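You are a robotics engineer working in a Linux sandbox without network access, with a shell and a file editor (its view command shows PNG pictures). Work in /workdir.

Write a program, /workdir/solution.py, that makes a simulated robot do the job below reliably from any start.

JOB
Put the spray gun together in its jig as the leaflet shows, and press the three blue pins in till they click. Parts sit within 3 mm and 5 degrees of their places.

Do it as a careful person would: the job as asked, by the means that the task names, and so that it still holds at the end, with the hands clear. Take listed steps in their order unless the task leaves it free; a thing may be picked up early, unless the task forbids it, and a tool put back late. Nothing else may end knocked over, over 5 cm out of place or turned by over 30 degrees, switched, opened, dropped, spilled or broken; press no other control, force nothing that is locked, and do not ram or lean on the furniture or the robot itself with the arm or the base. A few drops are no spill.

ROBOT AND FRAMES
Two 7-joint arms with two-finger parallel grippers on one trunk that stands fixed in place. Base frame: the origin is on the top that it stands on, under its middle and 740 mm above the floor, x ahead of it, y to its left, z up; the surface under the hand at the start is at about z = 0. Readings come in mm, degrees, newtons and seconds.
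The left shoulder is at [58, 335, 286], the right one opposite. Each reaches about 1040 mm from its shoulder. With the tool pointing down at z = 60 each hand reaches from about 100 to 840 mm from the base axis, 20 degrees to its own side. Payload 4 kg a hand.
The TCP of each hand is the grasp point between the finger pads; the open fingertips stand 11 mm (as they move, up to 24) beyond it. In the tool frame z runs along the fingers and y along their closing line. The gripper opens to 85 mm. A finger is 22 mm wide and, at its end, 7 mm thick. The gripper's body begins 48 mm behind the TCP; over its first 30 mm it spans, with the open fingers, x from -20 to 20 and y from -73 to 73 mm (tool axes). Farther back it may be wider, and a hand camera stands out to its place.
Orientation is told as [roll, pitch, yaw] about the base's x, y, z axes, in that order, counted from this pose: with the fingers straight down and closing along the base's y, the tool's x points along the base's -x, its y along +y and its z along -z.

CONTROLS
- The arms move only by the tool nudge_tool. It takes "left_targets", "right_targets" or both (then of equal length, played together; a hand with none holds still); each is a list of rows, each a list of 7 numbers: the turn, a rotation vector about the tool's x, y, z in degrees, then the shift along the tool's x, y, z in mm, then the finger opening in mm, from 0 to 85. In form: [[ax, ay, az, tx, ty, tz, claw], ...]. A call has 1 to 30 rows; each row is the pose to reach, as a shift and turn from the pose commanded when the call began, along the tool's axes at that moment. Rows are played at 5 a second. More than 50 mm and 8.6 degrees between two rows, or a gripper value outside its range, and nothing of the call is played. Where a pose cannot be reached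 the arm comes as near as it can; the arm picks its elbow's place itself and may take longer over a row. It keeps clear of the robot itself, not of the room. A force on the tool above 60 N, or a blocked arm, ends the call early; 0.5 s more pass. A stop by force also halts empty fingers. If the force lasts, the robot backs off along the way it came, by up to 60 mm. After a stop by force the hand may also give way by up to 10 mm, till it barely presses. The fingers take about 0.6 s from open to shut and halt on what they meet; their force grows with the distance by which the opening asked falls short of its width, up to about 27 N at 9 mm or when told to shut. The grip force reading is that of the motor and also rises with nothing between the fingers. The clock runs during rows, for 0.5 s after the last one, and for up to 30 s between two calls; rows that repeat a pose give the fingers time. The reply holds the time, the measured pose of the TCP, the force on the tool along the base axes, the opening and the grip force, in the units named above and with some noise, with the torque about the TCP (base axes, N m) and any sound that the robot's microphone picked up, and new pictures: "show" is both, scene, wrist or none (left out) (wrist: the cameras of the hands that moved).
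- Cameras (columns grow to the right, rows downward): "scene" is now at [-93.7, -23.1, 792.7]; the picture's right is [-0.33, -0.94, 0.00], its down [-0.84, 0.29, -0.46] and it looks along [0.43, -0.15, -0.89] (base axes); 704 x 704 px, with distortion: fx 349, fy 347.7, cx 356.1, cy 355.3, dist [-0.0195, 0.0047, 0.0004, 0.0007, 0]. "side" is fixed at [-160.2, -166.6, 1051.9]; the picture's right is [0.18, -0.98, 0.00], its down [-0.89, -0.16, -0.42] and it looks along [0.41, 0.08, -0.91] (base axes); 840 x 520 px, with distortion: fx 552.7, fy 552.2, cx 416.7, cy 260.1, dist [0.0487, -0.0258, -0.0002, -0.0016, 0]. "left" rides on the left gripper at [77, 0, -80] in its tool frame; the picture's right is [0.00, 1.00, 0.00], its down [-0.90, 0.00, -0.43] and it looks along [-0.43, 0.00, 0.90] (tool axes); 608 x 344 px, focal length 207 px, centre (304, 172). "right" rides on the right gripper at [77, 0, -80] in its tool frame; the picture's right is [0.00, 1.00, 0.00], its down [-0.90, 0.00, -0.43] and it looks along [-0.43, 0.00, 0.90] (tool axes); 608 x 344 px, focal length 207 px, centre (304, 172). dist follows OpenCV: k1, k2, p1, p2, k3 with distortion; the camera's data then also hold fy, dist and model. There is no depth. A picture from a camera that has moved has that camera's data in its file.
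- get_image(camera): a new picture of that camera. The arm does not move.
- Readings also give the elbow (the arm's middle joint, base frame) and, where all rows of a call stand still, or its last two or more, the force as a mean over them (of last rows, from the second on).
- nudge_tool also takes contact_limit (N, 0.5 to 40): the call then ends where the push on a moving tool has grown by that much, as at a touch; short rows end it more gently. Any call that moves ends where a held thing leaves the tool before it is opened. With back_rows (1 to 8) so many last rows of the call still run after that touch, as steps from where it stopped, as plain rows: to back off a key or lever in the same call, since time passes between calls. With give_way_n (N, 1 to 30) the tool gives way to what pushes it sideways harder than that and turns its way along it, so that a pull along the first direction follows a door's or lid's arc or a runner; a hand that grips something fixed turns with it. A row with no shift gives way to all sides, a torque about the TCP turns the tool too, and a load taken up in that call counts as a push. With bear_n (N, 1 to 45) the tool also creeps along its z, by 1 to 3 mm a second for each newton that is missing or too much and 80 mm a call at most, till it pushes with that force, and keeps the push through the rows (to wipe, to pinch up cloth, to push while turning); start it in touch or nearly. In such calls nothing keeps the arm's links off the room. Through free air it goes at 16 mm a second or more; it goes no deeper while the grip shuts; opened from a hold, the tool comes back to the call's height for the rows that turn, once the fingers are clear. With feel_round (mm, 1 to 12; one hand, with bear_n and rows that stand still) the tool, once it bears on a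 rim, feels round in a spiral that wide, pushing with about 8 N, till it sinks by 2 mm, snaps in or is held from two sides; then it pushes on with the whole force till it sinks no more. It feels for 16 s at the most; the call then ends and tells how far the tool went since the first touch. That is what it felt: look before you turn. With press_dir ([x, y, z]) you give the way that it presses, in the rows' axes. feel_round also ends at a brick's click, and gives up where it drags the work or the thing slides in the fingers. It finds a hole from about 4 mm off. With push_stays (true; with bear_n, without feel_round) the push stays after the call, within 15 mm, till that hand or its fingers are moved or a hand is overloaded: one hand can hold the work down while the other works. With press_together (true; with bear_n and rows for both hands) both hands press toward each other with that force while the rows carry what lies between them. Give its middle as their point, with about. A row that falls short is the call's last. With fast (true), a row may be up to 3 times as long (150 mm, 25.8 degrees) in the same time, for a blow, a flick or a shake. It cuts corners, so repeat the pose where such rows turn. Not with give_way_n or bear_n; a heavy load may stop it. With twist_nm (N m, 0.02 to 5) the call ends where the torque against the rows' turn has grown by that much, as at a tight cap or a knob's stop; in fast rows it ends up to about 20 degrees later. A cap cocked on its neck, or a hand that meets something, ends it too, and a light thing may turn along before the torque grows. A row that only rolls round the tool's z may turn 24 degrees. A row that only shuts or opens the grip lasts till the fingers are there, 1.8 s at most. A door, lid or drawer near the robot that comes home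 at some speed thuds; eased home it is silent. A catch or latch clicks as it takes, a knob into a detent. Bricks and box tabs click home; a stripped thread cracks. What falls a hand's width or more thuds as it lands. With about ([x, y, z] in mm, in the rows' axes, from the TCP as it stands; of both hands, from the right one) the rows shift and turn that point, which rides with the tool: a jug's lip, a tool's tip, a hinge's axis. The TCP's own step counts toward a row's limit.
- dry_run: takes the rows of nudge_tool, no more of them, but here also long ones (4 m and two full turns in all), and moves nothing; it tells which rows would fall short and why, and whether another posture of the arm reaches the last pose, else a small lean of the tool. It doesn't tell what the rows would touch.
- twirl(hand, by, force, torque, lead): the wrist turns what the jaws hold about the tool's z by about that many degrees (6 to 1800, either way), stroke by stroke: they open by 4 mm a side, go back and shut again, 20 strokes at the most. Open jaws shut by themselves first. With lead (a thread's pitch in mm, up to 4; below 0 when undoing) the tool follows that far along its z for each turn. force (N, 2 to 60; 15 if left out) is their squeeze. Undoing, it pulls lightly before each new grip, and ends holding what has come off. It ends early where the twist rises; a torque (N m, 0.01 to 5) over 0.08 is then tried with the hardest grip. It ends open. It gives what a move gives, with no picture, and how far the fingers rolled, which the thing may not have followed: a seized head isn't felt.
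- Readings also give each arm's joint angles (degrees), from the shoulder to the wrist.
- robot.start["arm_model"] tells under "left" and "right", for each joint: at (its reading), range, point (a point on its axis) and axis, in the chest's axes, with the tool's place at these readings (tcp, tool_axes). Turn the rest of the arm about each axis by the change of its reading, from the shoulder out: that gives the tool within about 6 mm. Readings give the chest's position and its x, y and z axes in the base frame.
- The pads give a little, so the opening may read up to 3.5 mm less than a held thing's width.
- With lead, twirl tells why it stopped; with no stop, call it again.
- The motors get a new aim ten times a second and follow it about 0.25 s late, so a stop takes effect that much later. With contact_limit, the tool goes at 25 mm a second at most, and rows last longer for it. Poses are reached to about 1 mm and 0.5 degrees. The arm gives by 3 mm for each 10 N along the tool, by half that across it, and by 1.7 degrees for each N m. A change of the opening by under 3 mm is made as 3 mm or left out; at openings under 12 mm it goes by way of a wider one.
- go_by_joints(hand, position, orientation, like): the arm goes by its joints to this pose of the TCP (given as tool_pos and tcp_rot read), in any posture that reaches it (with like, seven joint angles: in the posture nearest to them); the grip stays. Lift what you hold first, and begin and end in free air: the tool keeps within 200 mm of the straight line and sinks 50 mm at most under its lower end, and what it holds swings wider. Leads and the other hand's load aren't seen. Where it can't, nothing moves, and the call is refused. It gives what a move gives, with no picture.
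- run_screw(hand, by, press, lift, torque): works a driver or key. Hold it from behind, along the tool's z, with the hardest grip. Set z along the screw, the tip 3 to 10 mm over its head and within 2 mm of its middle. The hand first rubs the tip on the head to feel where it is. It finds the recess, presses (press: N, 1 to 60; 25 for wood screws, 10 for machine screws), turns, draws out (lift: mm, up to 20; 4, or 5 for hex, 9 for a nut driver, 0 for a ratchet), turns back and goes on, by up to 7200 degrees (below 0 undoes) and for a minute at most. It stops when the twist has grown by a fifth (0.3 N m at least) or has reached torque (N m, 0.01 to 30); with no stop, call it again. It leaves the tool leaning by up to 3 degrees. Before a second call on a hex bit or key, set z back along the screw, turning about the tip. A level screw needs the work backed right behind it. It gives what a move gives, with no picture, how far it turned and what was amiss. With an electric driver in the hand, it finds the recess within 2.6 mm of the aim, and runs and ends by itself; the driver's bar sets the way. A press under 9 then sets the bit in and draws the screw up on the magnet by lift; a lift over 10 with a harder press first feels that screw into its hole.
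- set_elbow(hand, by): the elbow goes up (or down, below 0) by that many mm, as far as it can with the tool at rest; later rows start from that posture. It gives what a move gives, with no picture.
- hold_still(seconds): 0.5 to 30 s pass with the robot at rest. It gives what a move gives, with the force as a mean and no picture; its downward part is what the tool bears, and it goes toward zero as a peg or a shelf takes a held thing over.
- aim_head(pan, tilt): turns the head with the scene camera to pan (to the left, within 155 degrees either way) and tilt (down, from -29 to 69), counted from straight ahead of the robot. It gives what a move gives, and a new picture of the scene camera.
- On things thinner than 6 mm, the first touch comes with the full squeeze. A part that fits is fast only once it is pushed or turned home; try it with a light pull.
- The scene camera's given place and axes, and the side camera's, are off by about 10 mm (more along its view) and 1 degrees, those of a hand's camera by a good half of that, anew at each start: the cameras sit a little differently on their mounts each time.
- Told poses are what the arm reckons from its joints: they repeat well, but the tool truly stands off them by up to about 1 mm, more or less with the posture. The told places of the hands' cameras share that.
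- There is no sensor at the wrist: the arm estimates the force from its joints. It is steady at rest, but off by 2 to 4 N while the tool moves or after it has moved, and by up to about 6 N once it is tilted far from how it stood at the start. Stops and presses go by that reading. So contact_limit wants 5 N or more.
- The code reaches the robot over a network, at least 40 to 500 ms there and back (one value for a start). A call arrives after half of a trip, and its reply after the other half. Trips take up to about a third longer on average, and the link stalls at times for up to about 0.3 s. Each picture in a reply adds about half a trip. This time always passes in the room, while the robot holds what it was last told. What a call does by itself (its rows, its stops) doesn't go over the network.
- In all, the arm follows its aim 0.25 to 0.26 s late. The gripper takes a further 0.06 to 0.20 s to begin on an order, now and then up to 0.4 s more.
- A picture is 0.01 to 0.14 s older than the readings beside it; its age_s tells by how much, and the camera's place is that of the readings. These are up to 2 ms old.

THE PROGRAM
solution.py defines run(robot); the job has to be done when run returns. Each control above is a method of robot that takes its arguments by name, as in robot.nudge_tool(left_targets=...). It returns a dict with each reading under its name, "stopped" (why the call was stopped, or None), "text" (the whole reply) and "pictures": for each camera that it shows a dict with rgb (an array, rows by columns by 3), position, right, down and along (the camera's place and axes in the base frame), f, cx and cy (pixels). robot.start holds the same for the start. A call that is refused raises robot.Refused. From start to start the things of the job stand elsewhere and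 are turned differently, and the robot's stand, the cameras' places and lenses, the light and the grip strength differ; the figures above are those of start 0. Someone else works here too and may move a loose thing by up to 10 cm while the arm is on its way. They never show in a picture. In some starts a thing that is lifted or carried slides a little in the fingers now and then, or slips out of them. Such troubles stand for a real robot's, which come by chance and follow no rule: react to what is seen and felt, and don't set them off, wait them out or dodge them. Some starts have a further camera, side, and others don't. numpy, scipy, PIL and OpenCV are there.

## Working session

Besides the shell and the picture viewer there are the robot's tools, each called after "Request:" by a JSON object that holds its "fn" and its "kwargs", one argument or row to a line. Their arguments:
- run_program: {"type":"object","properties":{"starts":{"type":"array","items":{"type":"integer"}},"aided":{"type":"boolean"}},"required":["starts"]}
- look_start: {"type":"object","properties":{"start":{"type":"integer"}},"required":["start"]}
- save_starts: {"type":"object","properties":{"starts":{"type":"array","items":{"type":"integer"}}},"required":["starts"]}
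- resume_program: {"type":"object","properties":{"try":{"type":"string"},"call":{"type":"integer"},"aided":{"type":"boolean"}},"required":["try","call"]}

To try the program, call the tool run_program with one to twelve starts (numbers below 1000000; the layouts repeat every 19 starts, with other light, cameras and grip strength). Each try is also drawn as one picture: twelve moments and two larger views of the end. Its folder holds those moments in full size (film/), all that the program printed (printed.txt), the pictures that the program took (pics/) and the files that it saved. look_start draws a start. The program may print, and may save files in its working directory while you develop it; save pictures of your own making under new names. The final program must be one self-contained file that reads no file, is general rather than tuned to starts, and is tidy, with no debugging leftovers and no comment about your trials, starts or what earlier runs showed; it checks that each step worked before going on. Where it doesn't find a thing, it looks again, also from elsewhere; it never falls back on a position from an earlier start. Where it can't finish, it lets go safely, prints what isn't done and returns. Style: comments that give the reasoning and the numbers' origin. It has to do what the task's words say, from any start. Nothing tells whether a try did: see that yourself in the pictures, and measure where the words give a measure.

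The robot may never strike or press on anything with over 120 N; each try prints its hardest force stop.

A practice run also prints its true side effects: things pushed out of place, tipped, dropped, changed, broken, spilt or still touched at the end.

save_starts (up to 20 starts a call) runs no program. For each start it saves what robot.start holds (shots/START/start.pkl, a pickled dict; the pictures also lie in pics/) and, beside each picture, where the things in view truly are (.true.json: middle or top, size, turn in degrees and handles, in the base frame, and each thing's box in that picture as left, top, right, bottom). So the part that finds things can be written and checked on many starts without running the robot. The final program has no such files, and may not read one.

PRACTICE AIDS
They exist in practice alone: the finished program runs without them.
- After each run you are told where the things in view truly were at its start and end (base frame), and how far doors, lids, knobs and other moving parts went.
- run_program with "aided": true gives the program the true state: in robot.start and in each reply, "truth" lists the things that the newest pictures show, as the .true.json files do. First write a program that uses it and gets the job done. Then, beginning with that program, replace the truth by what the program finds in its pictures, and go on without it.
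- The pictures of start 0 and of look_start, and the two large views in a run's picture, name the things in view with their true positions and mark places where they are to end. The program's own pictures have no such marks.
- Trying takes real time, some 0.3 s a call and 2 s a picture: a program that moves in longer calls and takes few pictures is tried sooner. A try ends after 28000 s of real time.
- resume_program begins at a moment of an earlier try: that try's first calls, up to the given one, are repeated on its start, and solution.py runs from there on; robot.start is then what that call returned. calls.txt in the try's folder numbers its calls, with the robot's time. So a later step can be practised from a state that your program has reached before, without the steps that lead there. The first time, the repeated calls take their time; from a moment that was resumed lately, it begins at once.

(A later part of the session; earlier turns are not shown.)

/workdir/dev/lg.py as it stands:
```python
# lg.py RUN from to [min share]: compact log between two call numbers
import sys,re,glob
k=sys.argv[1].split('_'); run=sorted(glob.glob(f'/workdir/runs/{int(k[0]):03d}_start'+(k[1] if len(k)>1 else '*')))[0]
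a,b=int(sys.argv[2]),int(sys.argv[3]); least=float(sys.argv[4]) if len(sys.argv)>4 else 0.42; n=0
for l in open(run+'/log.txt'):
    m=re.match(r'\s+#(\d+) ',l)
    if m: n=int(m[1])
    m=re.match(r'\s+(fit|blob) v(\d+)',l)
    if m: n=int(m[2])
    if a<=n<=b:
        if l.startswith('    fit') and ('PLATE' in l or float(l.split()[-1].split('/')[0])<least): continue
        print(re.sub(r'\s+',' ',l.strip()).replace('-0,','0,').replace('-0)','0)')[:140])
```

```bash
cd /workdir && python3 dev/lg.py 19_5 79 112 0.6 | cut -c1-190 | grep -v "fit v"; python3 dev/lg.py 19_5 190 200 0.1 | cut -c1-150
```

```text
#79 260s l nu (81.8,-92.0,325.8|131,0,-15) gap 0.0 F[0, 1, -1]
Setback: DROP trig.
#80 262s l nu (82.2,-91.8,326.2|131,0,-15) gap 5.9 F[-1, 0, 0]
#81 265s l nu (85.1,-95.5,370.5|131,0,-15) gap 85.0 F[0, 0, 0]
===== trigger at call 81
options (47.9,7.7,0.0|[0. 0. 0.]) 120 lF51:18.2 lF33:18.6 lF43:19.0 lF35:20.0
#82 273s l go (81.5,-44.4,127.2|0,0,25) q[34,41,-51,110,8,47,96]
options (132.9,36.9,0.0|[ 0. 0. -30.]) 120 lD0:4.8 lD2:10.0 rD0:10.3 lD5:11.3
#84 278s l go (140.3,-8.2,126.9|0,0,25) q[32,35,-37,112,-3,50,117]
options (91.6,16.3,19.1|[-21.7 178.7 0. ]) 0 lF68:13.6 lF70:16.7 lF69:19.6 rF68:21.4
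#86 285s l go (124.0,-56.8,140.2|69,0,8) q[74,20,-3,118,-7,35,39]
#87 287s l go (115.7,-80.6,72.1|104,0,0) q[103,36,30,112,-28,40,21]
#89 293s l nu (115.2,-80.2,27.2|104,0,0) gap 26.2 F[-1, 1, 0]
#90 294s l nu (115.2,-80.3,27.4|104,0,0) gap 11.9 F[-1, 1, 0]
TRUTH trigger [99, -36, 10, -158, 180]
#91 297s l nu (115.5,-80.2,74.6|104,0,0) gap 11.9 F[-1, -1, -1] off[ 0.5 5.8 -0.2]
TRUTH trigger [99, -36, 57, -158, 180]
#92 302s l go (154.2,104.9,97.7|204,-16,-39) q[47,38,15,121,-34,65,-29] off[ 1.2 5.8 -0.2]
TRUTH trigger [113, 81, 112, -65, 138]
#93 306s l go (303.0,138.0,130.3|-360,-90,0) q[-18,72,9,133,-67,89,-64] off[1.4 5.6 0.3]
TRUTH trigger [349, 120, 125, -177, 90]
#95 308s r nu (173.2,-640.1,339.8|-70,0,0) gap 30.1 F[-1, 2, 1]
#96 316s r go (365.9,-0.3,145.3|182,-84,-9) q[3,61,-1,123,-86,83,88]
#97 318s r go (378.3,41.9,133.0|174,-89,-10) q[11,68,1,124,-101,93,96]
#98 322s r nu (377.9,102.1,132.4|174,-89,-10) gap 30.4 F[-2, -1, 1]
#99 324s r nu (378.3,101.4,131.7|173,-89,-12) gap 12.9 F[0, -1, -5]
TRUTH trigger [350, 120, 131, -172, 90]
#100 326s l nu (302.9,138.3,132.5|357,-90,-5) gap 35.3 F[0, 1, -4] off[ 0.4 4.5 -0.4]
TRUTH trigger [350, 121, 131, -153, 90]
#101 328s l nu (299.8,194.5,131.9|357,-91,-4) gap 35.3 F[1, 0, -3]
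Setback: a move fell short.
#102 335s r go (271.8,74.6,154.6|170,-13,-47) q[50,47,25,90,-54,89,-14] off[1.2 0.9 0.4]
TRUTH trigger [239, 76, 160, -101, 49]
#103 341s r go (165.4,48.2,76.2|144,0,0) q[99,34,34,116,-30,39,-80] off[1.5 0.6 0.2]
TRUTH trigger [141, 59, 57, -120, 0]
#104 345s r nu (165.3,47.7,29.0|144,0,0) gap 11.9 F[-1, 0, 4] off[ 1.2 0.1 -0. ]
TRUTH trigger [141, 59, 10, -120, 0]
lower trigger short -0.0
#105 346s r nu (165.4,47.8,29.0|144,0,0) gap 17.8 F[-1, 1, 2] off[ 1.2 0.3 -0. ]
#106 349s r nu (165.5,47.6,73.9|144,0,0) gap 85.0 F[-3, 0, 1]
===== trigger at call 106
options (185.2,33.1,0.0|[ -0. -0. -120.]) 120 rD0:0.5 rD2:2.4 rD3:3.0 rD5:4.4
#107 351s l go (295.6,195.1,131.1|356,-91,-4) q[-25,71,14,128,-57,92,-65] UNLIKE[-4,14,78,99,-13,86,-78] stopped (left hand): the arm was bl
TRAVEL FAILED 106 (173.0,640.0,340.0|-20,0,0) stopped (left hand): the arm was blocked (forearm on something outside)
#108 360s r go (398.6,-426.1,239.8|179,0,0) q[32,15,60,110,-15,64,33]
#109 365s r go (173.3,-640.5,340.2|200,0,0) q[8,14,96,99,-14,82,110]
#110 366s l go (289.8,196.7,131.5|-6,-90,-4) q[-24,70,14,128,-56,91,-66] UNLIKE[-4,14,78,99,-13,86,-78] stopped (left hand): the arm was blo
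TRAVEL FAILED 109 (173.0,640.0,340.0|-20,0,0) stopped (left hand): the arm was blocked (forearm on something outside)
Setback: stopped (left hand): the arm was blocked (forearm on something outside).
===== trigger at call 110
options (185.2,33.1,0.0|[ -0. -0. -120.]) 120 rD0:0.5 rD2:2.4 rD3:3.0 rD5:4.4
#111 369s l go (285.8,204.8,129.2|-8,-87,-5) q[-24,68,16,128,-54,90,-66] UNLIKE[-3,14,78,99,-13,86,-77] stopped (left hand): the arm was blo
TRAVEL FAILED 110 (173.0,640.0,340.0|-20,0,0) stopped (left hand): the arm was blocked (forearm on something outside)
#112 375s l go (184.1,596.6,318.5|-19,-9,-1) q[3,18,90,101,-16,88,-71]
#190 589s r go (355.1,-59.5,79.1|190,0,0) q[30,33,-17,112,16,37,-48] off[-0.2 -0.3 -0.3]
TRUTH gun valve [316, 6, 58, -90, 0]
#191 591s r nu (349.1,-103.7,78.3|190,2,0) gap 25.9 F[-2, 3, 2]
TRUTH gun valve [309, -25, 12, -92, 12]
#192 592s r nu (349.8,-103.7,86.7|190,0,0) gap 0.0 F[-2, 2, 3]
#193 593s r nu (349.6,-103.6,86.5|190,0,0) gap 0.0 F[-2, 2, 3]
Setback: DROP valv.
#194 595s r nu (349.6,-103.6,86.5|190,0,0) gap 5.9 F[-2, 2, 2]
#195 598s r nu (349.0,-103.6,131.8|190,0,0) gap 85.0 F[-2, 0, 2]
===== valve at call 195
options (371.4,45.2,9.5|[0. 0. 0.]) 120 rD0:1.0 lD0:4.6 rF1:14.0 rF6:14.0
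#196 604s r go (277.0,-38.3,155.8|180,0,25) q[52,19,-27,127,52,44,-118]
fit v197 BRASS [-2.6 -2.6 -0. -0. 0. -1.5] 0.12/74
fit v197 BRASS [-2. -2.3 -0.5 -1.2 0.6 -1.9] 0.12/75
fit v197 BRASS [-1.3 -1.4 -0. -0. 0. -0.9] 0.16/74
fit v197 BRASS [-1.5 -1.1 -0.6 -0.5 0.7 -1.5] 0.16/73
fit v197 BRASS [-2.5 -0.3 5.4 4.9 -8. 3. ] 0.12/83
fit v197 BRASS [-1.3 -0.2 4.8 4. -6.6 1.8] 0.12/84
fit v197 BRASS [ 1.1 -0.1 3.1 1.7 -3.5 2.1] 0.14/87
options (398.9,343.0,9.5|[ -0. -0. -90.]) 120 lD0:5.7 lF1:18.2 lF6:18.2 rF2:18.7
#198 616s r go (202.5,-468.5,287.7|194,0,7) q[-130,45,-132,123,31,84,3]
#199 620s r go (173.2,-640.1,340.1|200,0,0) q[-135,27,-95,96,27,87,58]
#200 624s l go (332.6,432.0,155.7|60,0,25) q[-68,37,-52,109,13,66,130]
```

```bash
cd /workdir && python3 dev/lg.py 19_1 210 240 0.3 | cut -c1-150 | grep -v " go "; ls runs/019_start5/v19* runs/019_start5/v20* runs/019_start1/v2[12]*| tr '\n' ' '
```

```text
TRUTH trigger spring [355, -136, 52, -91, 0]
#211 629s l nu (421.0,-179.1,81.8|90,-6,-5) gap 24.6 F[0, 1, 0]
TRUTH trigger spring [405, -175, 16, 89, 176]
#212 631s l nu (421.3,-179.1,82.8|90,0,0) gap 0.0 F[-1, 0, -1]
#213 632s l nu (421.1,-179.1,82.8|90,0,0) gap 0.0 F[-1, 0, -1]
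Setback: DROP spri.
#214 633s l nu (421.1,-179.1,82.8|90,0,0) gap 5.9 F[0, 0, -1]
#215 636s l nu (421.0,-179.5,127.1|90,0,0) gap 85.0 F[0, 0, 1]
===== spring at call 215
blob v217 (408.9,-175.9,19.7|[ 0. 0. -89.2]) moved [-12.4 3.1] 0.7 coiled 0.63
sits spring False
options (421.2,-179.3,5.5|[0. 0. 0.]) 120 lD0:3.2 lD1:3.2 rD0:3.5 rD1:3.5
blob v219 (408.6,-175.9,15.5|[ 0. 0. -85.5]) moved [ 0.8 -1.6] 0.68 coiled 0.70
options (408.6,-175.9,15.5|[ 0. 0. -85.5]) 0 rF7:33.9 rF10:33.9 lD0:38.3 lD1:38.3
#223 663s r nu (409.5,-188.9,81.8|94,0,-30) gap 85.0 F[-1, -1, -2]
blob v224 (404.6,-168.4,15.5|[ 0. 0. -82.3]) moved [-4. 7.5] 0.57 coiled 0.45
Setback: the spring isn't where it was.
===== spring at call 224
blob v227 (407.1,-175.2,19.6|[ 0. 0. -83.9]) moved [-13. 3.3] 0.76 coiled 0.61
sits spring False
options (408.6,-175.9,15.5|[ 0. 0. -85.5]) 120 rD1:5.2 rD0:7.0 lD0:10.8 lD1:10.8
blob v229 (536.2,-256.5,5.5|[ -0. -0. -95.8]) moved [-1.4 -7.8] 0.52 coiled 0.14
blob v229 (406.2,-175.4,15.5|[ 0. 0. -83.1]) moved [ 0.1 -0.9] 0.82 coiled 0.60
options (406.2,-175.4,15.5|[ 0. 0. -83.1]) 0 rD1:30.4 rD0:32.1 rF10:32.1 lD1:36.0
blob v233 (405.4,-175.2,15.5|[ -0. -0. -90.3]) moved [-0.9 0.2] 0.8 coiled 0.80
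#234 688s r nu (405.6,-175.5,44.2|270,0,0) gap 18.3 F[0, 1, 0] TOUCH
#235 690s r nu (405.8,-175.5,44.2|270,0,0) gap 18.3 F[0, 0, 0] TOUCH
Setback: the fingers don't get down to the spring.
#236 691s r nu (405.8,-175.5,44.1|270,0,0) gap 24.6 F[0, 1, -1]
#237 694s r nu (405.0,-174.7,88.6|270,0,0) gap 84.6 F[-2, -1, -2]
===== spring at call 237
blob v239 (406.6,-176.0,19.9|[ 0. 0. -78.1]) moved [-13.7 2.9] 0.67 coiled 0.48
sits spring False
options (405.4,-175.2,15.5|[ -0. -0. -90.3]) 120 rD0:12.8 lD1:15.3 lD0:15.3 rD1:16.1
runs/019_start1/v217.pkl runs/019_start1/v219.pkl runs/019_start1/v224.pkl runs/019_start1/v227.pkl runs/019_start1/v229.pkl runs/019_start5/v197.pkl runs/019_start5/v201.pkl runs/019_start5/v204.pkl runs/019_start5/v206.pkl runs/019_start5/v208.pkl 
```

```bash
cd /workdir; wc -l src/*.py; cat src/a_head.py src/b_vision.py
```

```text
    73 src/a_head.py
   255 src/b_vision.py
   107 src/c_parts.py
   130 src/d_body.py
   117 src/e_room.py
   254 src/f_arm.py
   167 src/g_grips.py
   237 src/h_station.py
   198 src/i_find.py
   482 src/j_job.py
  2020 total
import collections
import contextlib
import dataclasses
import functools
import itertools

import cv2
import numpy as np
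from scipy import ndimage
from scipy.spatial.distance import cdist
from scipy.spatial.transform import Rotation

# ----------------------------------------------------------------------------
# Frames.  A pose is a 4 x 4 matrix; lengths are mm and angles degrees.
# ----------------------------------------------------------------------------

UP = np.array([0.0, 0.0, 1.0])
DOWN = np.diag([-1.0, 1.0, -1.0, 1.0])  # the tool at roll, pitch, yaw = 0


def frame(shift=(0, 0, 0), turn=(0, 0, 0)):
    """The pose with this shift and this rotation vector."""
    pose = np.eye(4)
    pose[:3, :3] = cv2.Rodrigues(np.radians(np.array(turn, float)))[0]
    pose[:3, 3] = shift
    return pose


def flat(x, y, yaw=0.0, z=0.0):
    """A level pose."""
    return frame((x, y, z), (0, 0, yaw))


def inverse(pose):
    back = np.eye(4)
    back[:3, :3] = pose[:3, :3].T
    back[:3, 3] = -pose[:3, :3].T @ pose[:3, 3]
    return back


def carry(pose, points):
    """Points of the pose's frame, in the outer frame."""
    return np.asarray(points, float) @ pose[:3, :3].T + pose[:3, 3]


def shifted(pose, by):
    """The pose moved along the outer frame's axes."""
    return frame(by) @ pose


def about(point, shift, turn):
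    """The motion that turns about the point and then shifts."""
    return frame(np.add(point, shift), turn) @ frame(np.negative(point))


def turn_of(pose):
    return Rotation.from_matrix(pose[:3, :3]).as_rotvec(degrees=True)


def yaw_of(pose):
    return float(np.degrees(np.arctan2(pose[1, 0], pose[0, 0])))


def apart(a, b):
    """The distance and the angle between two poses."""
    step = inverse(a) @ b
    return float(np.linalg.norm(step[:3, 3])), float(np.linalg.norm(turn_of(step)))


def unit(v):
    return v / np.maximum(np.linalg.norm(v, axis=-1, keepdims=True), 1e-9)


# ----------------------------------------------------------------------------
# Pictures, and the fit of a known shape to the edges in them.
# ----------------------------------------------------------------------------

BENCH_RGB = np.array([100.0, 120.0, 100.0])


class Camera:
    """A pinhole with OpenCV's distortion; size is the picture's (columns, rows)."""

    def __init__(self, pose, f, centre, size, dist=None):
        self.pose, self.f, self.centre, self.size, self.dist = pose, f, centre, size, dist

    @property
    def eye(self):
        return self.pose[:3, 3]

    def depth(self, points):
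        return (points - self.eye) @ self.pose[:3, 2]

    def project(self, points):
        local = (points - self.eye) @ self.pose[:3, :3]
        p = local[..., :2] / np.maximum(local[..., 2:], 1.0)
        if self.dist is not None:
            k1, k2, p1, p2, k3 = self.dist
            p = np.clip(p, -1.6, 1.6)  # outside the picture the polynomial folds back
            x, y = p[..., 0], p[..., 1]
            r2 = x * x + y * y
            k = 1 + r2 * (k1 + r2 * (k2 + r2 * k3))
            p = np.stack([x * k + 2 * p1 * x * y + p2 * (r2 + 2 * x * x),
                          y * k + 2 * p2 * x * y + p1 * (r2 + 2 * y * y)], -1)
        return np.clip(p * self.f + self.centre, -2e4, 2e4)

    def on_plane(self, pixels, z):
        """Where these pixels' rays meet the level z; far away for rays that miss it."""
        p = (np.asarray(pixels, float) - self.centre) / self.f
        if self.dist is not None:
            p = cv2.undistortPoints(p.reshape(-1, 1, 2), np.eye(3),
                                    np.array(self.dist)).reshape(p.shape)
        rays = p @ self.pose[:3, :2].T + self.pose[:3, 2]
        return self.eye + rays * (z - self.eye[2]) / np.minimum(rays[..., 2:], -1e-3)

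    def inside(self, pixels, margin=3):
        return ((pixels > margin) & (pixels < self.size - 1 - margin)).all(-1)

    def mask(self, shape, pose, margin=0):
        """The pixels that the shape covers, and those within margin pixels of them."""
        covered = np.zeros(self.size[::-1], np.uint8)
        for piece in shape.pieces:
            corners = carry(pose, piece)
            if self.depth(corners).max() > 0:
                corners = np.int32(np.round(self.project(corners) * 16))
                cv2.fillConvexPoly(covered, cv2.convexHull(corners), 1, shift=4)
        for rings in shape.faces:
            rings = [np.int32(np.round(self.project(carry(pose, r)) * 16)) for r in rings]
            cv2.fillPoly(covered, rings, 1, shift=4)
        return cv2.dilate(covered, np.ones((2 * margin + 1,) * 2)) if margin else covered


def told_pose(picture):
    axes = np.array([picture["right"], picture["down"], picture["along"]], float).T
    return frame(picture["position"], Rotation.from_matrix(axes).as_rotvec(degrees=True))


class View(Camera):
    """A picture, with the pose of its camera; gains takes out the colour cast."""

    def __init__(self, picture, pose, gains=1.0):
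        self.rgb = np.float32(picture["rgb"][..., :3] * gains)
        # The told centre counts from the picture's corner, OpenCV's from a pixel's middle.
        super().__init__(pose, np.array([picture["f"], picture.get("fy") or picture["f"]]),
                         np.array([picture["cx"], picture["cy"]]) - 0.5,
                         np.array(self.rgb.shape[1::-1]), picture.get("dist"))
        self.hidden = np.zeros(self.rgb.shape[:2], np.uint8)  # where the robot is in the way

    def colours(self):
        """The classes of pixels.  Logs of ratios don't change in a shadow; 0 is the bench."""
        rgb = cv2.GaussianBlur(self.rgb, (0, 0), 0.6)
        log = np.log(rgb + 6) - np.log(BENCH_RGB + 6)
        red, blue, light = log[..., 0] - log[..., 1], log[..., 2] - log[..., 1], rgb.mean(2)
        green = red + 0.3 * blue < 0.07  # daylight trades a little red for blue
        brass = (red < 0.5) & (blue < -0.35)
        # A spring's turns are thin, bright and grey, and 7 px apart at the most.
        turns = (morph(log[..., 2], cv2.MORPH_TOPHAT, 7) > 0.22) & (abs(red - blue) < 0.4) & (light > 60)
        return {name: np.float32(pixels) for name, pixels in {
            "bench": green & (abs(blue - red) < 0.28) & (red > -0.15) & (light > 20),
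            "red": (red > 0.55) & (blue > -0.2),
            "blue": blue - red > 0.35,
            "yellow": brass,
            "metal": np.maximum(brass, 0.7 * ~green),  # brass, with steel as a weaker sign
            "wood": (red > 0.24) & (red < 0.5) & (blue > -0.38) & (blue < -0.05),
            "dark": ~green & (light < 95) & (abs(red - blue) < 0.22),
            "white": ~green & (light > 110) & (abs(red - blue) < 0.25),
            "coil": morph(morph(turns, cv2.MORPH_CLOSE, 9), cv2.MORPH_OPEN, 5),
        }.items()}

    def seen(self, points):
        """The pixels of these points, and which of them are in open view."""
        pixels = self.project(points)
        free = sample(self.hidden, pixels, cv2.INTER_NEAREST) == 0
        return pixels, free & self.inside(pixels) & (self.depth(points) > 0)


def colour_gains(picture):
    """The factors that turn this camera's green of the bench into BENCH_RGB."""
    view = View(picture, told_pose(picture))
    ahead = box(np.arange(100, 600, 8), np.arange(-300, 300, 8), (0,))
    pixels, seen = view.seen(ahead)
    rgb = sample(cv2.blur(view.rgb, (5, 5)), pixels[seen]) + 3
    green = np.log(rgb[:, 1]) - np.log(rgb[:, ::2]).mean(1)
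    return BENCH_RGB / (np.median(rgb[green >= min(0.12, np.quantile(green, 0.8))], 0) - 3)


def morph(image, operation, size):
    return cv2.morphologyEx(np.float32(image), operation,
                            cv2.getStructuringElement(cv2.MORPH_ELLIPSE, (size, size)))


def sample(image, pixels, how=cv2.INTER_LINEAR):
    """The image at an array of pixel places."""
    if not pixels.size:
        return np.zeros(pixels.shape[:-1] + image.shape[2:], image.dtype)
    grid = np.float32(pixels).reshape(len(pixels), -1, 2)
    values = cv2.remap(image, grid, None, how, borderMode=cv2.BORDER_REPLICATE)
    return values.reshape(pixels.shape[:-1] + image.shape[2:])


def outline(view, shape, pose, spacing=2.5):
    """Points of the shape on its silhouette, with the outward normals in the picture."""
    points, normals = [], []
    for piece in shape.pieces:
        pixels = view.project(carry(pose, piece))
        hull = cv2.convexHull(np.float32(pixels), returnPoints=False).ravel()
        after = np.roll(hull, -1)
        sides = pixels[after] - pixels[hull]
        lengths = np.linalg.norm(sides, axis=1)
        ends = np.cumsum(lengths)
        along = np.arange(spacing / 2, min(ends[-1], 3000), spacing)
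        k = np.searchsorted(ends, along)
        share = (1 - (ends[k] - along) / lengths[k])[:, None]
        points.append(piece[hull[k]] * (1 - share) + piece[after[k]] * share)
        normals.append(unit(sides[k])[:, ::-1] * [1, -1])
    points, normals = np.vstack(points), np.vstack(normals)
    pixels = view.project(carry(pose, points))
    # What counts is an edge with the shape on one side only, for 3 px each way.
    own = view.mask(shape, pose)
    keep = view.inside(pixels)
    for step, wanted in ((1.6, 0), (3.0, 0), (-1.2, 1)):
        keep &= sample(own, pixels + step * normals, cv2.INTER_NEAREST) == wanted
    return points[keep], normals[keep]


def find_edges(image, tint, pixels, normals, reach):
    """The strongest step along each normal, to a tenth of a pixel, and its height.

    The step is a fall of rgb @ tint going outward, or with no tint any change of colour.
    """
    steps = np.arange(-reach - 1.5, reach + 1.6, 0.5)
    line = pixels[:, None] + steps[:, None] * normals[:, None]
    beside = (normals[:, ::-1] * [1, -1])[:, None]
    rgb = sum(sample(image, line + k * beside, cv2.INTER_CUBIC) for k in (-1, 0, 1)) / 3
    fall = (rgb[:, :-4] + rgb[:, 1:-3] - rgb[:, 3:-1] - rgb[:, 4:]) / 2
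    fall = np.linalg.norm(fall, axis=2) if tint is None else fall @ tint
    best = np.argmax(fall[:, 1:-1], axis=1) + 1
    a, b, c = (fall[np.arange(len(best)), best + k] for k in (-1, 0, 1))
    vertex = np.clip(0.5 * (a - c) / np.minimum(a - 2 * b + c, -1e-6), -1, 1)
    offset = steps[2:-2][best] + 0.5 * vertex
    return pixels + offset[:, None] * normals, np.where((b >= a) & (b >= c), b, 0)


def fit(targets, sigma, reaches=(6, 4, 2.5, 2, 2)):
    """Least-squares fit of shapes to the edges of their pictures.

    A target is (view, shape, place, hidden): place(x) is the shape's pose for the
    unknowns x, which start at zero and stray by about sigma; hidden masks pixels
    that must not be used.  Returns x and, for each target, the number of silhouette
    points in sight and the share of them that lie within a pixel of an edge.
    """
    sigma = np.array(sigma, float)
    x = np.zeros(len(sigma))
    for reach in reaches:
        matches = []
        for view, shape, place, hidden in targets:
            pose = place(x)
            points, normals = outline(view, shape, pose)
            pixels = view.project(carry(pose, points))
            free = sample(hidden, pixels, cv2.INTER_NEAREST) == 0
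            points, normals, pixels = points[free], normals[free], pixels[free]
            edges, height = find_edges(view.rgb, shape.tint, pixels, normals, reach)
            good = height > shape.least_step
            matches.append((points[good], normals[good], edges[good], len(points)))

        def misses(x):
            return [((view.project(carry(place(x), points)) - edges) * normals).sum(1)
                    for (view, _, place, _), (points, normals, edges, _) in zip(targets, matches)]

        now = np.concatenate(misses(x))
        slope = np.stack([(np.concatenate(misses(x + 0.01 * e)) - now) / 0.01
                          for e in np.eye(len(x))], 1)
        step = np.zeros(len(x))
        for scale in reach * np.array([1, 0.5, 0.3, 0.2, 0.2]):
            # Neighbouring points share their errors, so each counts as 0.6 px unsure.
            weight = 1 / (1 + ((now + slope @ step) / scale) ** 2) ** 2 / 0.6 ** 2
            normal = slope.T @ (slope * weight[:, None]) + np.diag(sigma ** -2)
            step = -np.linalg.solve(normal, slope.T @ (weight * now) + x / sigma ** 2)
        x = x + step
    counts = [match[3] for match in matches]
    shares = [float((np.abs(m) < 1).sum() / max(n, 1)) for m, n in zip(misses(x), counts)]
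    return x, counts, shares


def search(view, shape, rest, backdrop="bench", wanted=lambda spot: True):
    """Where the shape may lie as in the pose rest, by its colour: (score, pose), best first.

    Round each blob of the colour, the picture is redrawn as if the camera looked straight
    down, so that the shape's image only shifts as it moves, and matched in every heading.
    The score is the share of the image that has the colour, times the share of a narrow
    ring round it that is backdrop (None: any other colour).  What is out of sight counts
    as 0.35.
    """
    corners = carry(rest, shape.corners)
    middle = (corners.min(0) + corners.max(0)) / 2
    extent = np.linalg.norm((corners - middle)[:, :2], axis=1).max()
    colour = view.colours[shape.colour] * (1 - view.hidden)
    backdrop = view.colours[backdrop] if backdrop else 1 - view.colours[shape.colour]
    _, _, stats, centres = cv2.connectedComponentsWithStats(np.uint8(colour))
    finds = []
    for area, spot in zip(stats[1:, 4], view.on_plane(centres[1:], middle[2])):
        height, far = view.eye[2] - spot[2], np.linalg.norm(spot - view.eye)
        area *= (view.depth(spot) / view.f[0]) ** 2 * view.depth(spot) / height
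        if not 0.07 < area / shape.area < 6 or far > min(3 * height, 1400) or not wanted(spot):
            continue
        cell = (extent + 10 * far / height) / 30
        plan = Camera(frame(view.eye, (180, 0, 0)), height / cell,
                      65 - (spot - view.eye)[:2] * [1, -1] / cell, np.array([131, 131]))
        pixels, seen = view.seen(plan.on_plane(np.dstack(np.mgrid[:131, :131][::-1]), spot[2]))
        own, behind = (np.float32(np.where(seen, sample(image, pixels), 0.35))
                       for image in (colour, backdrop))
        if (behind[35:96, 35:96] > 0.5).mean() < 0.08:
            continue

        def match(yaw):
            pose = flat(*spot[:2], yaw) @ frame(-middle * [1, 1, 0]) @ rest
            image = np.float32(plan.mask(shape, pose)[30:101, 30:101])
            inner, outer = (cv2.dilate(image, np.ones((k, k))) for k in (3, 7))
            ring = outer - inner
            score = (cv2.matchTemplate(own, image / image.sum(), cv2.TM_CCORR)
                     * cv2.matchTemplate(behind, ring / ring.sum(), cv2.TM_CCORR))
            _, top, _, (column, row) = cv2.minMaxLoc(score)
            return top, yaw, shifted(pose, ((column - 30) * cell, (30 - row) * cell, 0))

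        rough = max(map(match, range(0, 360, 9)))[1]
        finds.append(max(map(match, rough + np.arange(-4.5, 5, 1.5)))[::2])
    return sorted(finds, key=lambda find: -find[0])
```

```bash
cd /workdir; cat src/c_parts.py src/d_body.py src/e_room.py
```

```text
# ----------------------------------------------------------------------------
# The kit.  Sizes are measured from hand-camera pictures of the parts.  Each part's
# frame is parallel to the gun's when it is in place: the muzzle points along -x,
# the grip hangs along -y, z = 0 is the bench and the origin the jig's middle.
# ----------------------------------------------------------------------------


class Shape:
    """A union of convex pieces, each given by its corners, and of flat faces.

    colour names its class of pixels; rgb @ tint falls by least_step or more at its edge.
    """

    def __init__(self, pieces, colour=None, tint=None, least_step=8, faces=()):
        self.pieces, self.faces = pieces, faces
        self.colour, self.least_step = colour, least_step
        self.tint = None if tint is None else np.float32(tint)
        self.corners = np.vstack(pieces)
        self.middle = (self.corners.min(0) + self.corners.max(0)) / 2
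        self.size = np.ptp(self.corners, axis=0).max()

    def top(self, pose):
        return carry(pose, self.corners)[:, 2].max()

    def area(self):
        """Seen from above, in square mm."""
        above = Camera(frame((0, 0, 1e4), (180, 0, 0)), 1e4, 250, np.array([500, 500]))
        return float(above.mask(self, np.eye(4)).sum())


def lift(xy, z):
    return np.c_[xy, np.full(len(xy), z)]


def circle(x, y, radius):
    angles = np.arange(20) * np.pi / 10
    return np.c_[x + radius * np.cos(angles), y + radius * np.sin(angles)]


def bar(a, b, radius, z0, z1):
    """An upright bar with round ends at a and b."""
    rim = np.vstack([circle(*a, radius), circle(*b, radius)])
    return np.vstack([lift(rim, z0), lift(rim, z1)])


def box(xs, ys, zs):
    return np.array([(x, y, z) for x in xs for y in ys for z in zs], float)


def rod(x, y, heading, profile):
    """A level turned piece from (x, y, 0) on; profile holds (distance, radius)."""
    rings = [np.c_[np.full(20, along), circle(0, 0, radius)] for along, radius in profile]
    return carry(flat(x, y, heading), np.vstack(rings))


def slab(polygons, profile, *look):
    """A plate with windows; profile holds (inset of the edge, z)."""
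    def inset(corners, by):
        normals = unit(np.roll(corners, -1, 0) - corners)[:, ::-1] * [-1, 1]
        mitre = normals + np.roll(normals, 1, 0)
        return corners + by * mitre / (mitre * normals).sum(1)[:, None]

    faces = [[lift(inset(p, by), z) for p in polygons] for by, z in profile]
    walls = [np.array([face[j][i] for face in faces for i in (k - 1, k)])
             for j, p in enumerate(polygons) for k in range(len(p))]
    return Shape(walls, *look, faces=faces)


OUTLINE = np.array([(-92.9, 89.0), (-92.5, 47.5), (-62.6, 45.1), (-51.9, 32.2), (-34.2, -67.1),
                    (-15.6, -91.5), (51.9, -91.5), (95.1, -82.3), (71.4, 30.4), (75.0, 75.1),
                    (59.0, 91.2)])
WINDOW = np.array([(-39.2, 28.3), (26.8, 28.3), (46.5, -67.6), (-22.2, -67.6)])
POCKET = np.array([(-33.2, 48.7), (-8.3, 48.7), (-8.3, 61.5), (-33.2, 61.5)])  # 14.5 high
CATCH_POST, TRIGGER_POST = (35.2, -79.0), (1.2, 42.4)
PIN_HOLES = [(-72.9, 58.1), (63.2, 63.3), (79.1, -67.0)]
FLOOR, RIM, TOP = 10.0, 20.0, 34.0  # the shell's floor and rim; the tops of posts and cover

PLATE = Shape([box((-106.7, 106.7), (-102.7, 102.7), (0, 6))], "white", (1, 0, 0), 20)
SHELL = slab([OUTLINE, WINDOW], [(1, 6), (0, 7), (0, RIM)], "dark", (-1, -1, -1), 60)
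GUN = slab([OUTLINE, WINDOW], [(1, 6), (0, 7), (0, 33), (1, TOP)], "dark", (-1, -1, -1), 60)
# The shell as the fingers meet it: its floor, its walls and bosses, and its posts.
RELIEF = [slab([OUTLINE, WINDOW], [(0, FLOOR)]),
          Shape(SHELL.pieces + [bar(hole, hole, 5, 0, RIM) for hole in PIN_HOLES]),
          Shape([bar(post, post, 2.5, 0, TOP) for post in (CATCH_POST, TRIGGER_POST)])]
COVER = slab([OUTLINE, WINDOW], [(0, 0), (0, 13), (1, 14)], "dark", (0.8, -2, 0.8), 10)
LABEL = Shape([box((-50.4, 20.4), (64.0, 80.6), (14,))], "white", (1, 1, 1), 60)
CATCH = Shape([bar((0, 0), (0, 0), 7.1, 0, 19), bar((0, 0), (-4.6, 26), 4.5, 0.5, 18.5),
               bar((0, 0), (-17, 0), 4, 0.5, 18.5)], "yellow", (1, 0, -1), 20)
BLADE = [(0, 14), (0, 0), (-4, -37.5), (-2.2, -81.4), (2.7, -119.2)]
TRIGGER = Shape([bar((0, 0), (0, 0), 8.5, 0, 19)]
                + [bar(a, b, 6, 0, 19) for a, b in zip(BLADE, BLADE[1:])], "red", (1, -1, 0), 20)
# The valve's origin is the middle of its brass block, a pin's the top of its head.
TUBES = [(-137.9, 8.5, 180.0), (25.8, -164.35, -80.2)]
NOZZLES = [rod(*end, profile) for end in TUBES for profile in
           ([(0, 8.4), (1, 9.35), (7.4, 9.35), (8.4, 8.4)], [(8.4, 7.1), (18.4, 7.1), (19.4, 6.1)])]
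PIPES = Shape([rod(*end, [(-length, 6), (0, 6)]) for end, length in zip(TUBES, (125, 152))])
VALVE = Shape([box((-13.5, 13.5), (-14.7, 14.7), (-9.4, 9.4))] + NOZZLES + PIPES.pieces, "metal")
# Steel and the sides of the block mirror what is round them; these edges are the clean ones.
BRASS = Shape([box((-13.5, 13.5), (-14.7, 14.7), (9.4,))] + NOZZLES, "yellow", (1, 0, -1), 20)
PIN = Shape([rod(0, 0, 0, [(0, 4.35), (1.4, 5.75), (9, 5.75)]),
             rod(0, 0, 0, [(5, 2.4), (25, 2.4), (26.8, 1.2)])], "blue", (-1, 0, 1), 15)
STUB = Shape([PIN.pieces[0], rod(0, 0, 0, [(5, 2.4), (18, 2.4)])], "blue")  # what shows over a hole
BLOCK = Shape([box((-54.75, 54.75), (-37.75, 37.75), (0, 20))], "wood", (1, -0.75, 0), 12)
SPRING = Shape([rod(0, 0, 0, [(-11.5, 4.8), (11.5, 4.8)])], "coil")  # as it shows; it is 25 x 11


# ----------------------------------------------------------------------------
# The robot's body: the gripper's shape, and the arm's kinematics.
# ----------------------------------------------------------------------------

LENS = frame((77, 0, -80), (0, -25.5, 0)) @ flat(0, 0, 90)  # the hand camera, as it is told
# Balls (x, y, z, radius) round the stand's foot, its bracket and its pole, which leans back.
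STAND = np.array([(0, 0, 20, 45), (35, 0, 75, 34)]
                 + [(-0.25 * z, 0, 70 + z, 26) for z in range(0, 560, 25)], float)
# The robot keeps its links about 25 mm off the pole, and finds no way round behind it.
KEEP_OFF = np.vstack([STAND + np.outer(6 + STAND[:, 2] / 25, (0, 0, 0, 1)),
                      [(-200, 0, z, 100) for z in range(60, 480, 95)]])


def tip_beyond(opening):
    """How far the fingertips stand beyond the TCP: from 11 mm open to 24 mm shut."""
    return 24 - 13 * (max(opening, 0) / 85) ** 2.3


def fingers(opening):
    """The pads (22 x 7 x 37.5 mm) and the links behind them, in the tool frame."""
    half, tip = max(opening, 0) / 2, tip_beyond(opening)
    pieces = []
    for side in (1, -1):
        pieces.append(box((-11, 11), side * (half + np.array([0, 7])), (tip - 37.5, tip)))
        pieces.append(box((-10, 10), side * (half + np.array([3, 12])), (tip - 37.5, tip - 9)))
        pieces.append(np.vstack([
            box((-14, 14), side * (half + np.array([0, 15])), (tip - 37.5,)),
            box((-20, 20), side * np.array([0, min(half + 52, 73)]), (-78,)),
            box((-20, 20), side * np.array([half / 2, min(half + 45, 73)]), (-48,))]))
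    return Shape(pieces)


@functools.lru_cache
def hand_points(opening):
    """Points on the skin of the fingers, the gripper's body and the camera, in the tool frame."""
    def cage(xs, ys, zs, step):
        axes = [np.linspace(a, b, int(abs(b - a) / step) + 2) for a, b in (xs, ys, zs)]
        return box(*axes)

    half, tip = opening / 2, tip_beyond(opening)
    points = [cage((45, 95), (-50, 50), (-110, -70), 22), cage((-32, 32), (-32, 32), (-85, -85), 22)]
    for side in (1, -1):
        points.append(cage((-11, 11), side * (half + np.array([0, 7])), (tip, tip), 4))
        points.append(cage((-11, 11), side * (half + np.array([0, 7])), (tip - 30, tip - 10), 12))
        points.append(cage((-14, 14), [side * (half + 15)] * 2, [tip - 37.5] * 2, 15))
        points.append(cage((-20, 20), (0, side * min(half + 48, 73)), (-78, -48), 31))
    return np.unique(np.vstack(points), axis=0)


# The open hand, with the way that its fingertips take as they close.
SWEEP = np.vstack([hand_points(85)] + [hand_points(k)[hand_points(k)[:, 2] > 15][::2] for k in (60, 35)])


def balls_shape(balls):
    """Rows of (x, y, z, radius) as a Shape."""
    rays = box(*[(-1, 0, 1)] * 3)
    return Shape([ball[:3] + ball[3] * unit(rays) for ball in balls])


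class Chain:
    """An arm as a ball joint, an elbow and a ball joint; good to about 10 mm.

    Its seven joints turn about z, y, z, y, z, y, z; the signs are those of arm_model's axes.
    """

    SIGNS = {"left": [-1, 1, 1, 1, 1, 1, 1], "right": [1, 1, -1, 1, -1, 1, -1]}
    SWIVELS = np.radians(np.arange(-80, 81, 10))  # of the elbow, from its highest place

    def __init__(self, start, side):
        model = start["arm_model"][side]
        points = np.array(model["point"] + [model["tcp"]]) + start["chest position"]
        self.shoulder = np.array([*points[0, :2], points[1, 2]])
        self.links = np.linalg.norm(np.diff(points[1::2], axis=0), axis=1)
        self.low, self.high = np.array(model["range"]).T
        self.signs = np.array(self.SIGNS[side])
        self.column = np.array([(*self.shoulder[:2], z, 52) for z in range(20, 300, 45)])

    def forward(self, joints):
        """For rows of joint angles: the tool's poses, and balls round the moving links."""
        angles = np.atleast_2d(joints) * self.signs
        upper = Rotation.from_euler("ZYZ", angles[:, :3], degrees=True)
        lower = upper * Rotation.from_euler("Y", angles[:, 3:4], degrees=True)
        hand = lower * Rotation.from_euler("ZYZ", angles[:, 4:] + [0, 0, 180], degrees=True)
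        at, balls = np.tile(self.shoulder, (len(angles), 1)), []
        # Balls stand so far along each link; the last 110 mm are the gripper's.
        for link, length, spots, radius in zip(
                (upper, lower, hand), self.links,
                (np.arange(0, 1, 0.125), np.arange(0, 1, 0.15), np.arange(0, 0.65, 0.16)),
                (52, 48, 42)):
            step = link.apply(UP) * length
            balls += [np.c_[at + share * step, np.full(len(at), radius)] for share in spots]
            at = at + step
        poses = np.tile(np.eye(4), (len(at), 1, 1))
        poses[:, :3, :3], poses[:, :3, 3] = hand.as_matrix(), at
        return poses, np.stack(balls, 1)

    def postures(self, pose):
        """The joint angles that give this pose, for each swivel; none if it is too far."""
        upper, lower, hand = self.links
        span = pose[:3, 3] - hand * pose[:3, 2] - self.shoulder
        length = np.linalg.norm(span)
        bend = (length ** 2 - upper ** 2 - lower ** 2) / (2 * upper * lower)
        if abs(bend) >= 1:
            return np.zeros((0, 7))
        along = span / length
        above = unit(UP - along * along[2])
        foot = (upper ** 2 - lower ** 2 + length ** 2) / (2 * length)
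        elbows = foot * along + np.sqrt(upper ** 2 - foot ** 2) * (
            np.outer(np.cos(self.SWIVELS), above)
            + np.outer(np.sin(self.SWIVELS), np.cross(along, above)))
        hinge = unit(np.cross(elbows, span))
        first, second = (np.stack([np.cross(hinge, z), hinge, z], 2)
                         for z in (unit(elbows), unit(span - elbows)))

        def euler(m):
            return [np.arctan2(m[:, 1, 2], m[:, 0, 2]), np.arccos(np.clip(m[:, 2, 2], -1, 1)),
                    np.arctan2(m[:, 2, 1], -m[:, 2, 0])]

        wrist = second.transpose(0, 2, 1) @ (pose[:3, :3] * [-1, -1, 1])
        angles = [*euler(first), np.full(len(elbows), np.arccos(bend)), *euler(wrist)]
        return np.degrees(angles).T * self.signs

    def body(self, joints):
        """Balls round the whole arm, with its gripper and camera."""
        (pose,), (balls,) = self.forward(joints)
        hand = np.array([(0, 35, -60, 45), (0, -35, -60, 45), (0, 35, -10, 35), (0, -35, -10, 35),
                         (65, 25, -95, 40), (65, -25, -95, 40)], float)
        return np.vstack([self.column, balls, np.c_[carry(pose, hand[:, :3]), hand[:, 3]]])


# ----------------------------------------------------------------------------
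# What is in the way: a map of the bench, and heights over it.
# ----------------------------------------------------------------------------

LOOSE = 22.0  # no loose part is higher; one may have been put anywhere
CASTING = 60.0  # the height of the pump's manifold, which belongs to another job
CELL = 2.0
CORNER = np.array([-220.0, -860.0])  # the map spans both arms' reach
GRID = box(np.arange(CORNER[0], 1100, CELL), np.arange(CORNER[1], 860, CELL), (0,))
GRID = GRID.reshape(660, 860, 3)
# A camera so far up that its pixels are the map's cells.
PLAN = Camera(frame((0, 0, 1e5), 180 * unit([1, 1, 0])), 1e5 / CELL, -CORNER[::-1] / CELL,
              np.array(GRID.shape[1::-1]))


def cells(points, size=CELL):
    """The map's rows and columns under these points."""
    index = np.round((np.asarray(points)[..., :2] - CORNER) / size).astype(int)
    last = np.array(GRID.shape[:2]) * CELL // size - 1
    return tuple(np.moveaxis(np.clip(index, 0, last.astype(int)), -1, 0))


def distance_to(chosen):
    return CELL * cv2.distanceTransform(np.uint8(~chosen), cv2.DIST_L2, 5)


class Bench:
    """Which cells have been seen, which were green when last seen, and which ever were.

    A picture also shows as taken the cells that lie behind a thing.  So only cells that
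    were never green can hold something tall; on the others a loose part may lie.
    """

    def __init__(self):
        self.seen, self.bare, self.low = np.zeros((3, *GRID.shape[:2]), bool)

    def take_in(self, view, radius=np.inf, without=None):
        """Enter a picture, within radius of its camera; without masks a thing to leave out."""
        green = view.colours["bench"]
        if without is not None:
            green = np.maximum(green, without)
        near = np.linalg.norm(GRID[..., :2] - view.eye[:2], axis=2) < radius
        window = np.ix_(near.any(1), near.any(0))
        pixels, seen = view.seen(GRID[window])
        bare = cv2.medianBlur(np.uint8(sample(green, pixels) > 0.5), 3) > 0
        # The robot's mask is rough: what isn't green just beside it may be the robot too.
        seen &= near[window] & (bare | (sample(cv2.dilate(view.hidden, np.ones((41, 41))), pixels) == 0))
        self.bare[window] = np.where(seen, bare, self.bare[window])
        self.low[window] |= seen & bare
        self.seen[window] |= seen

    def heights(self, jig, slabs):
        """The greatest likely height of each cell; slabs holds (shape, pose) of known things.

        A thing is taken to be as high as a loose part at its edge, and to rise from there
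        by 2.1 in 1, as a leaflet on its stand does, to a little above the leaflet's 265 mm.
        What is over 100 mm wide rises from its front edge alone: a leaflet's sides are
        sheer.  What is narrower, but wider than a loose part's 34 mm, is a casting with
        sheer sides and lugs.  Cells never seen take after the nearest seen one.  A wall
        may stand where the bench ends, or else just behind the leaflets' stands.
        """
        known = np.any([PLAN.mask(shape, pose, 12) for shape, pose in slabs], 0)
        low = known | (morph(self.low, cv2.MORPH_OPEN, 7) > 0)  # a print has green specks
        inward = distance_to(low)
        tall = distance_to(morph(self.seen & ~self.low & ~low, cv2.MORPH_OPEN, 5) > 0) < inward
        wide = cv2.morphologyEx(np.uint8(tall), cv2.MORPH_OPEN, np.ones((51, 51)))
        run, depth = wide.copy(), np.zeros_like(inward)
        for step in range(4, 128, 4):
            shift = np.c_[np.eye(2), step / CELL * jig[1::-1, 1]]
            run &= cv2.warpAffine(wide, shift, wide.shape[::-1], flags=cv2.INTER_NEAREST)
            depth += 4 * run
        taken = self.seen & ~self.bare
        heights = np.where(tall, np.minimum(LOOSE + 2.1 * np.maximum(inward, depth), 280), LOOSE * taken)
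        heights = np.where(self.bare, tall * cv2.dilate(heights * ~self.bare, np.ones((9, 9))), heights)
        bulky = (morph(taken & ~known, cv2.MORPH_OPEN, 17) > 0) & (distance_to(wide > 0) > 60)
        heights = np.maximum(heights, CASTING * (distance_to(taken & (distance_to(bulky) < 40)) < 6))
        for shape, pose in slabs:
            heights[PLAN.mask(shape, pose) > 0] = shape.top(pose)
        across, behind = np.moveaxis((GRID[..., :2] - jig[:2, 3]) @ jig[:2, :2], -1, 0)
        heights[behind > min(np.quantile(behind[low & (abs(across) < 700)], 0.995), 360)] = 2000
        return np.float32(heights)


class Room:
    """Heights over the bench, and balls round the parts of the robot that stand still."""

    def __init__(self, heights, balls):
        self.balls = balls
        self.close = cv2.dilate(heights, np.ones((3, 3)))
        self.wide = cv2.dilate(heights, np.ones((13, 13)))
        self.wide[self.wide > 0] += 8
        # The lowest place for the middle of a link 55 mm in radius, on a 10 mm grid.
        square = 55.0 ** 2 - ((10 * np.mgrid[-5:6, -5:6]) ** 2).sum(0)
        self.under_links = ndimage.grey_dilation(
            self.close[::5, ::5], footprint=square > 0, structure=np.sqrt(np.abs(square)))

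    def off_robot(self, points):
        gaps = cdist(points[..., :3].reshape(-1, 3), self.balls[:, :3]) - self.balls[:, 3]
        return gaps.min(1).reshape(points.shape[:-1])

    def rub(self, points):
        """About the number of points inside things, plus a little for those near them.

        A loose part may be brushed aside; points that meet anything higher count fivefold.
        """
        where, z, off = cells(points), points[..., 2], self.off_robot(points)
        inside, near = ((np.clip(np.maximum(heights[where] - z, margin - off), 0, 6)
                         * np.where(z > 30, 5, 1)).sum(-1) / 6
                        for heights, margin in ((self.close, 4), (self.wide, 16)))
        return inside + 0.01 * near

    def headroom(self, balls):
        """The least clearance in each row of balls."""
        return np.minimum(balls[..., 2] - self.under_links[cells(balls, 10)],
                          self.off_robot(balls) - balls[..., 3] - 8).min(-1)
```

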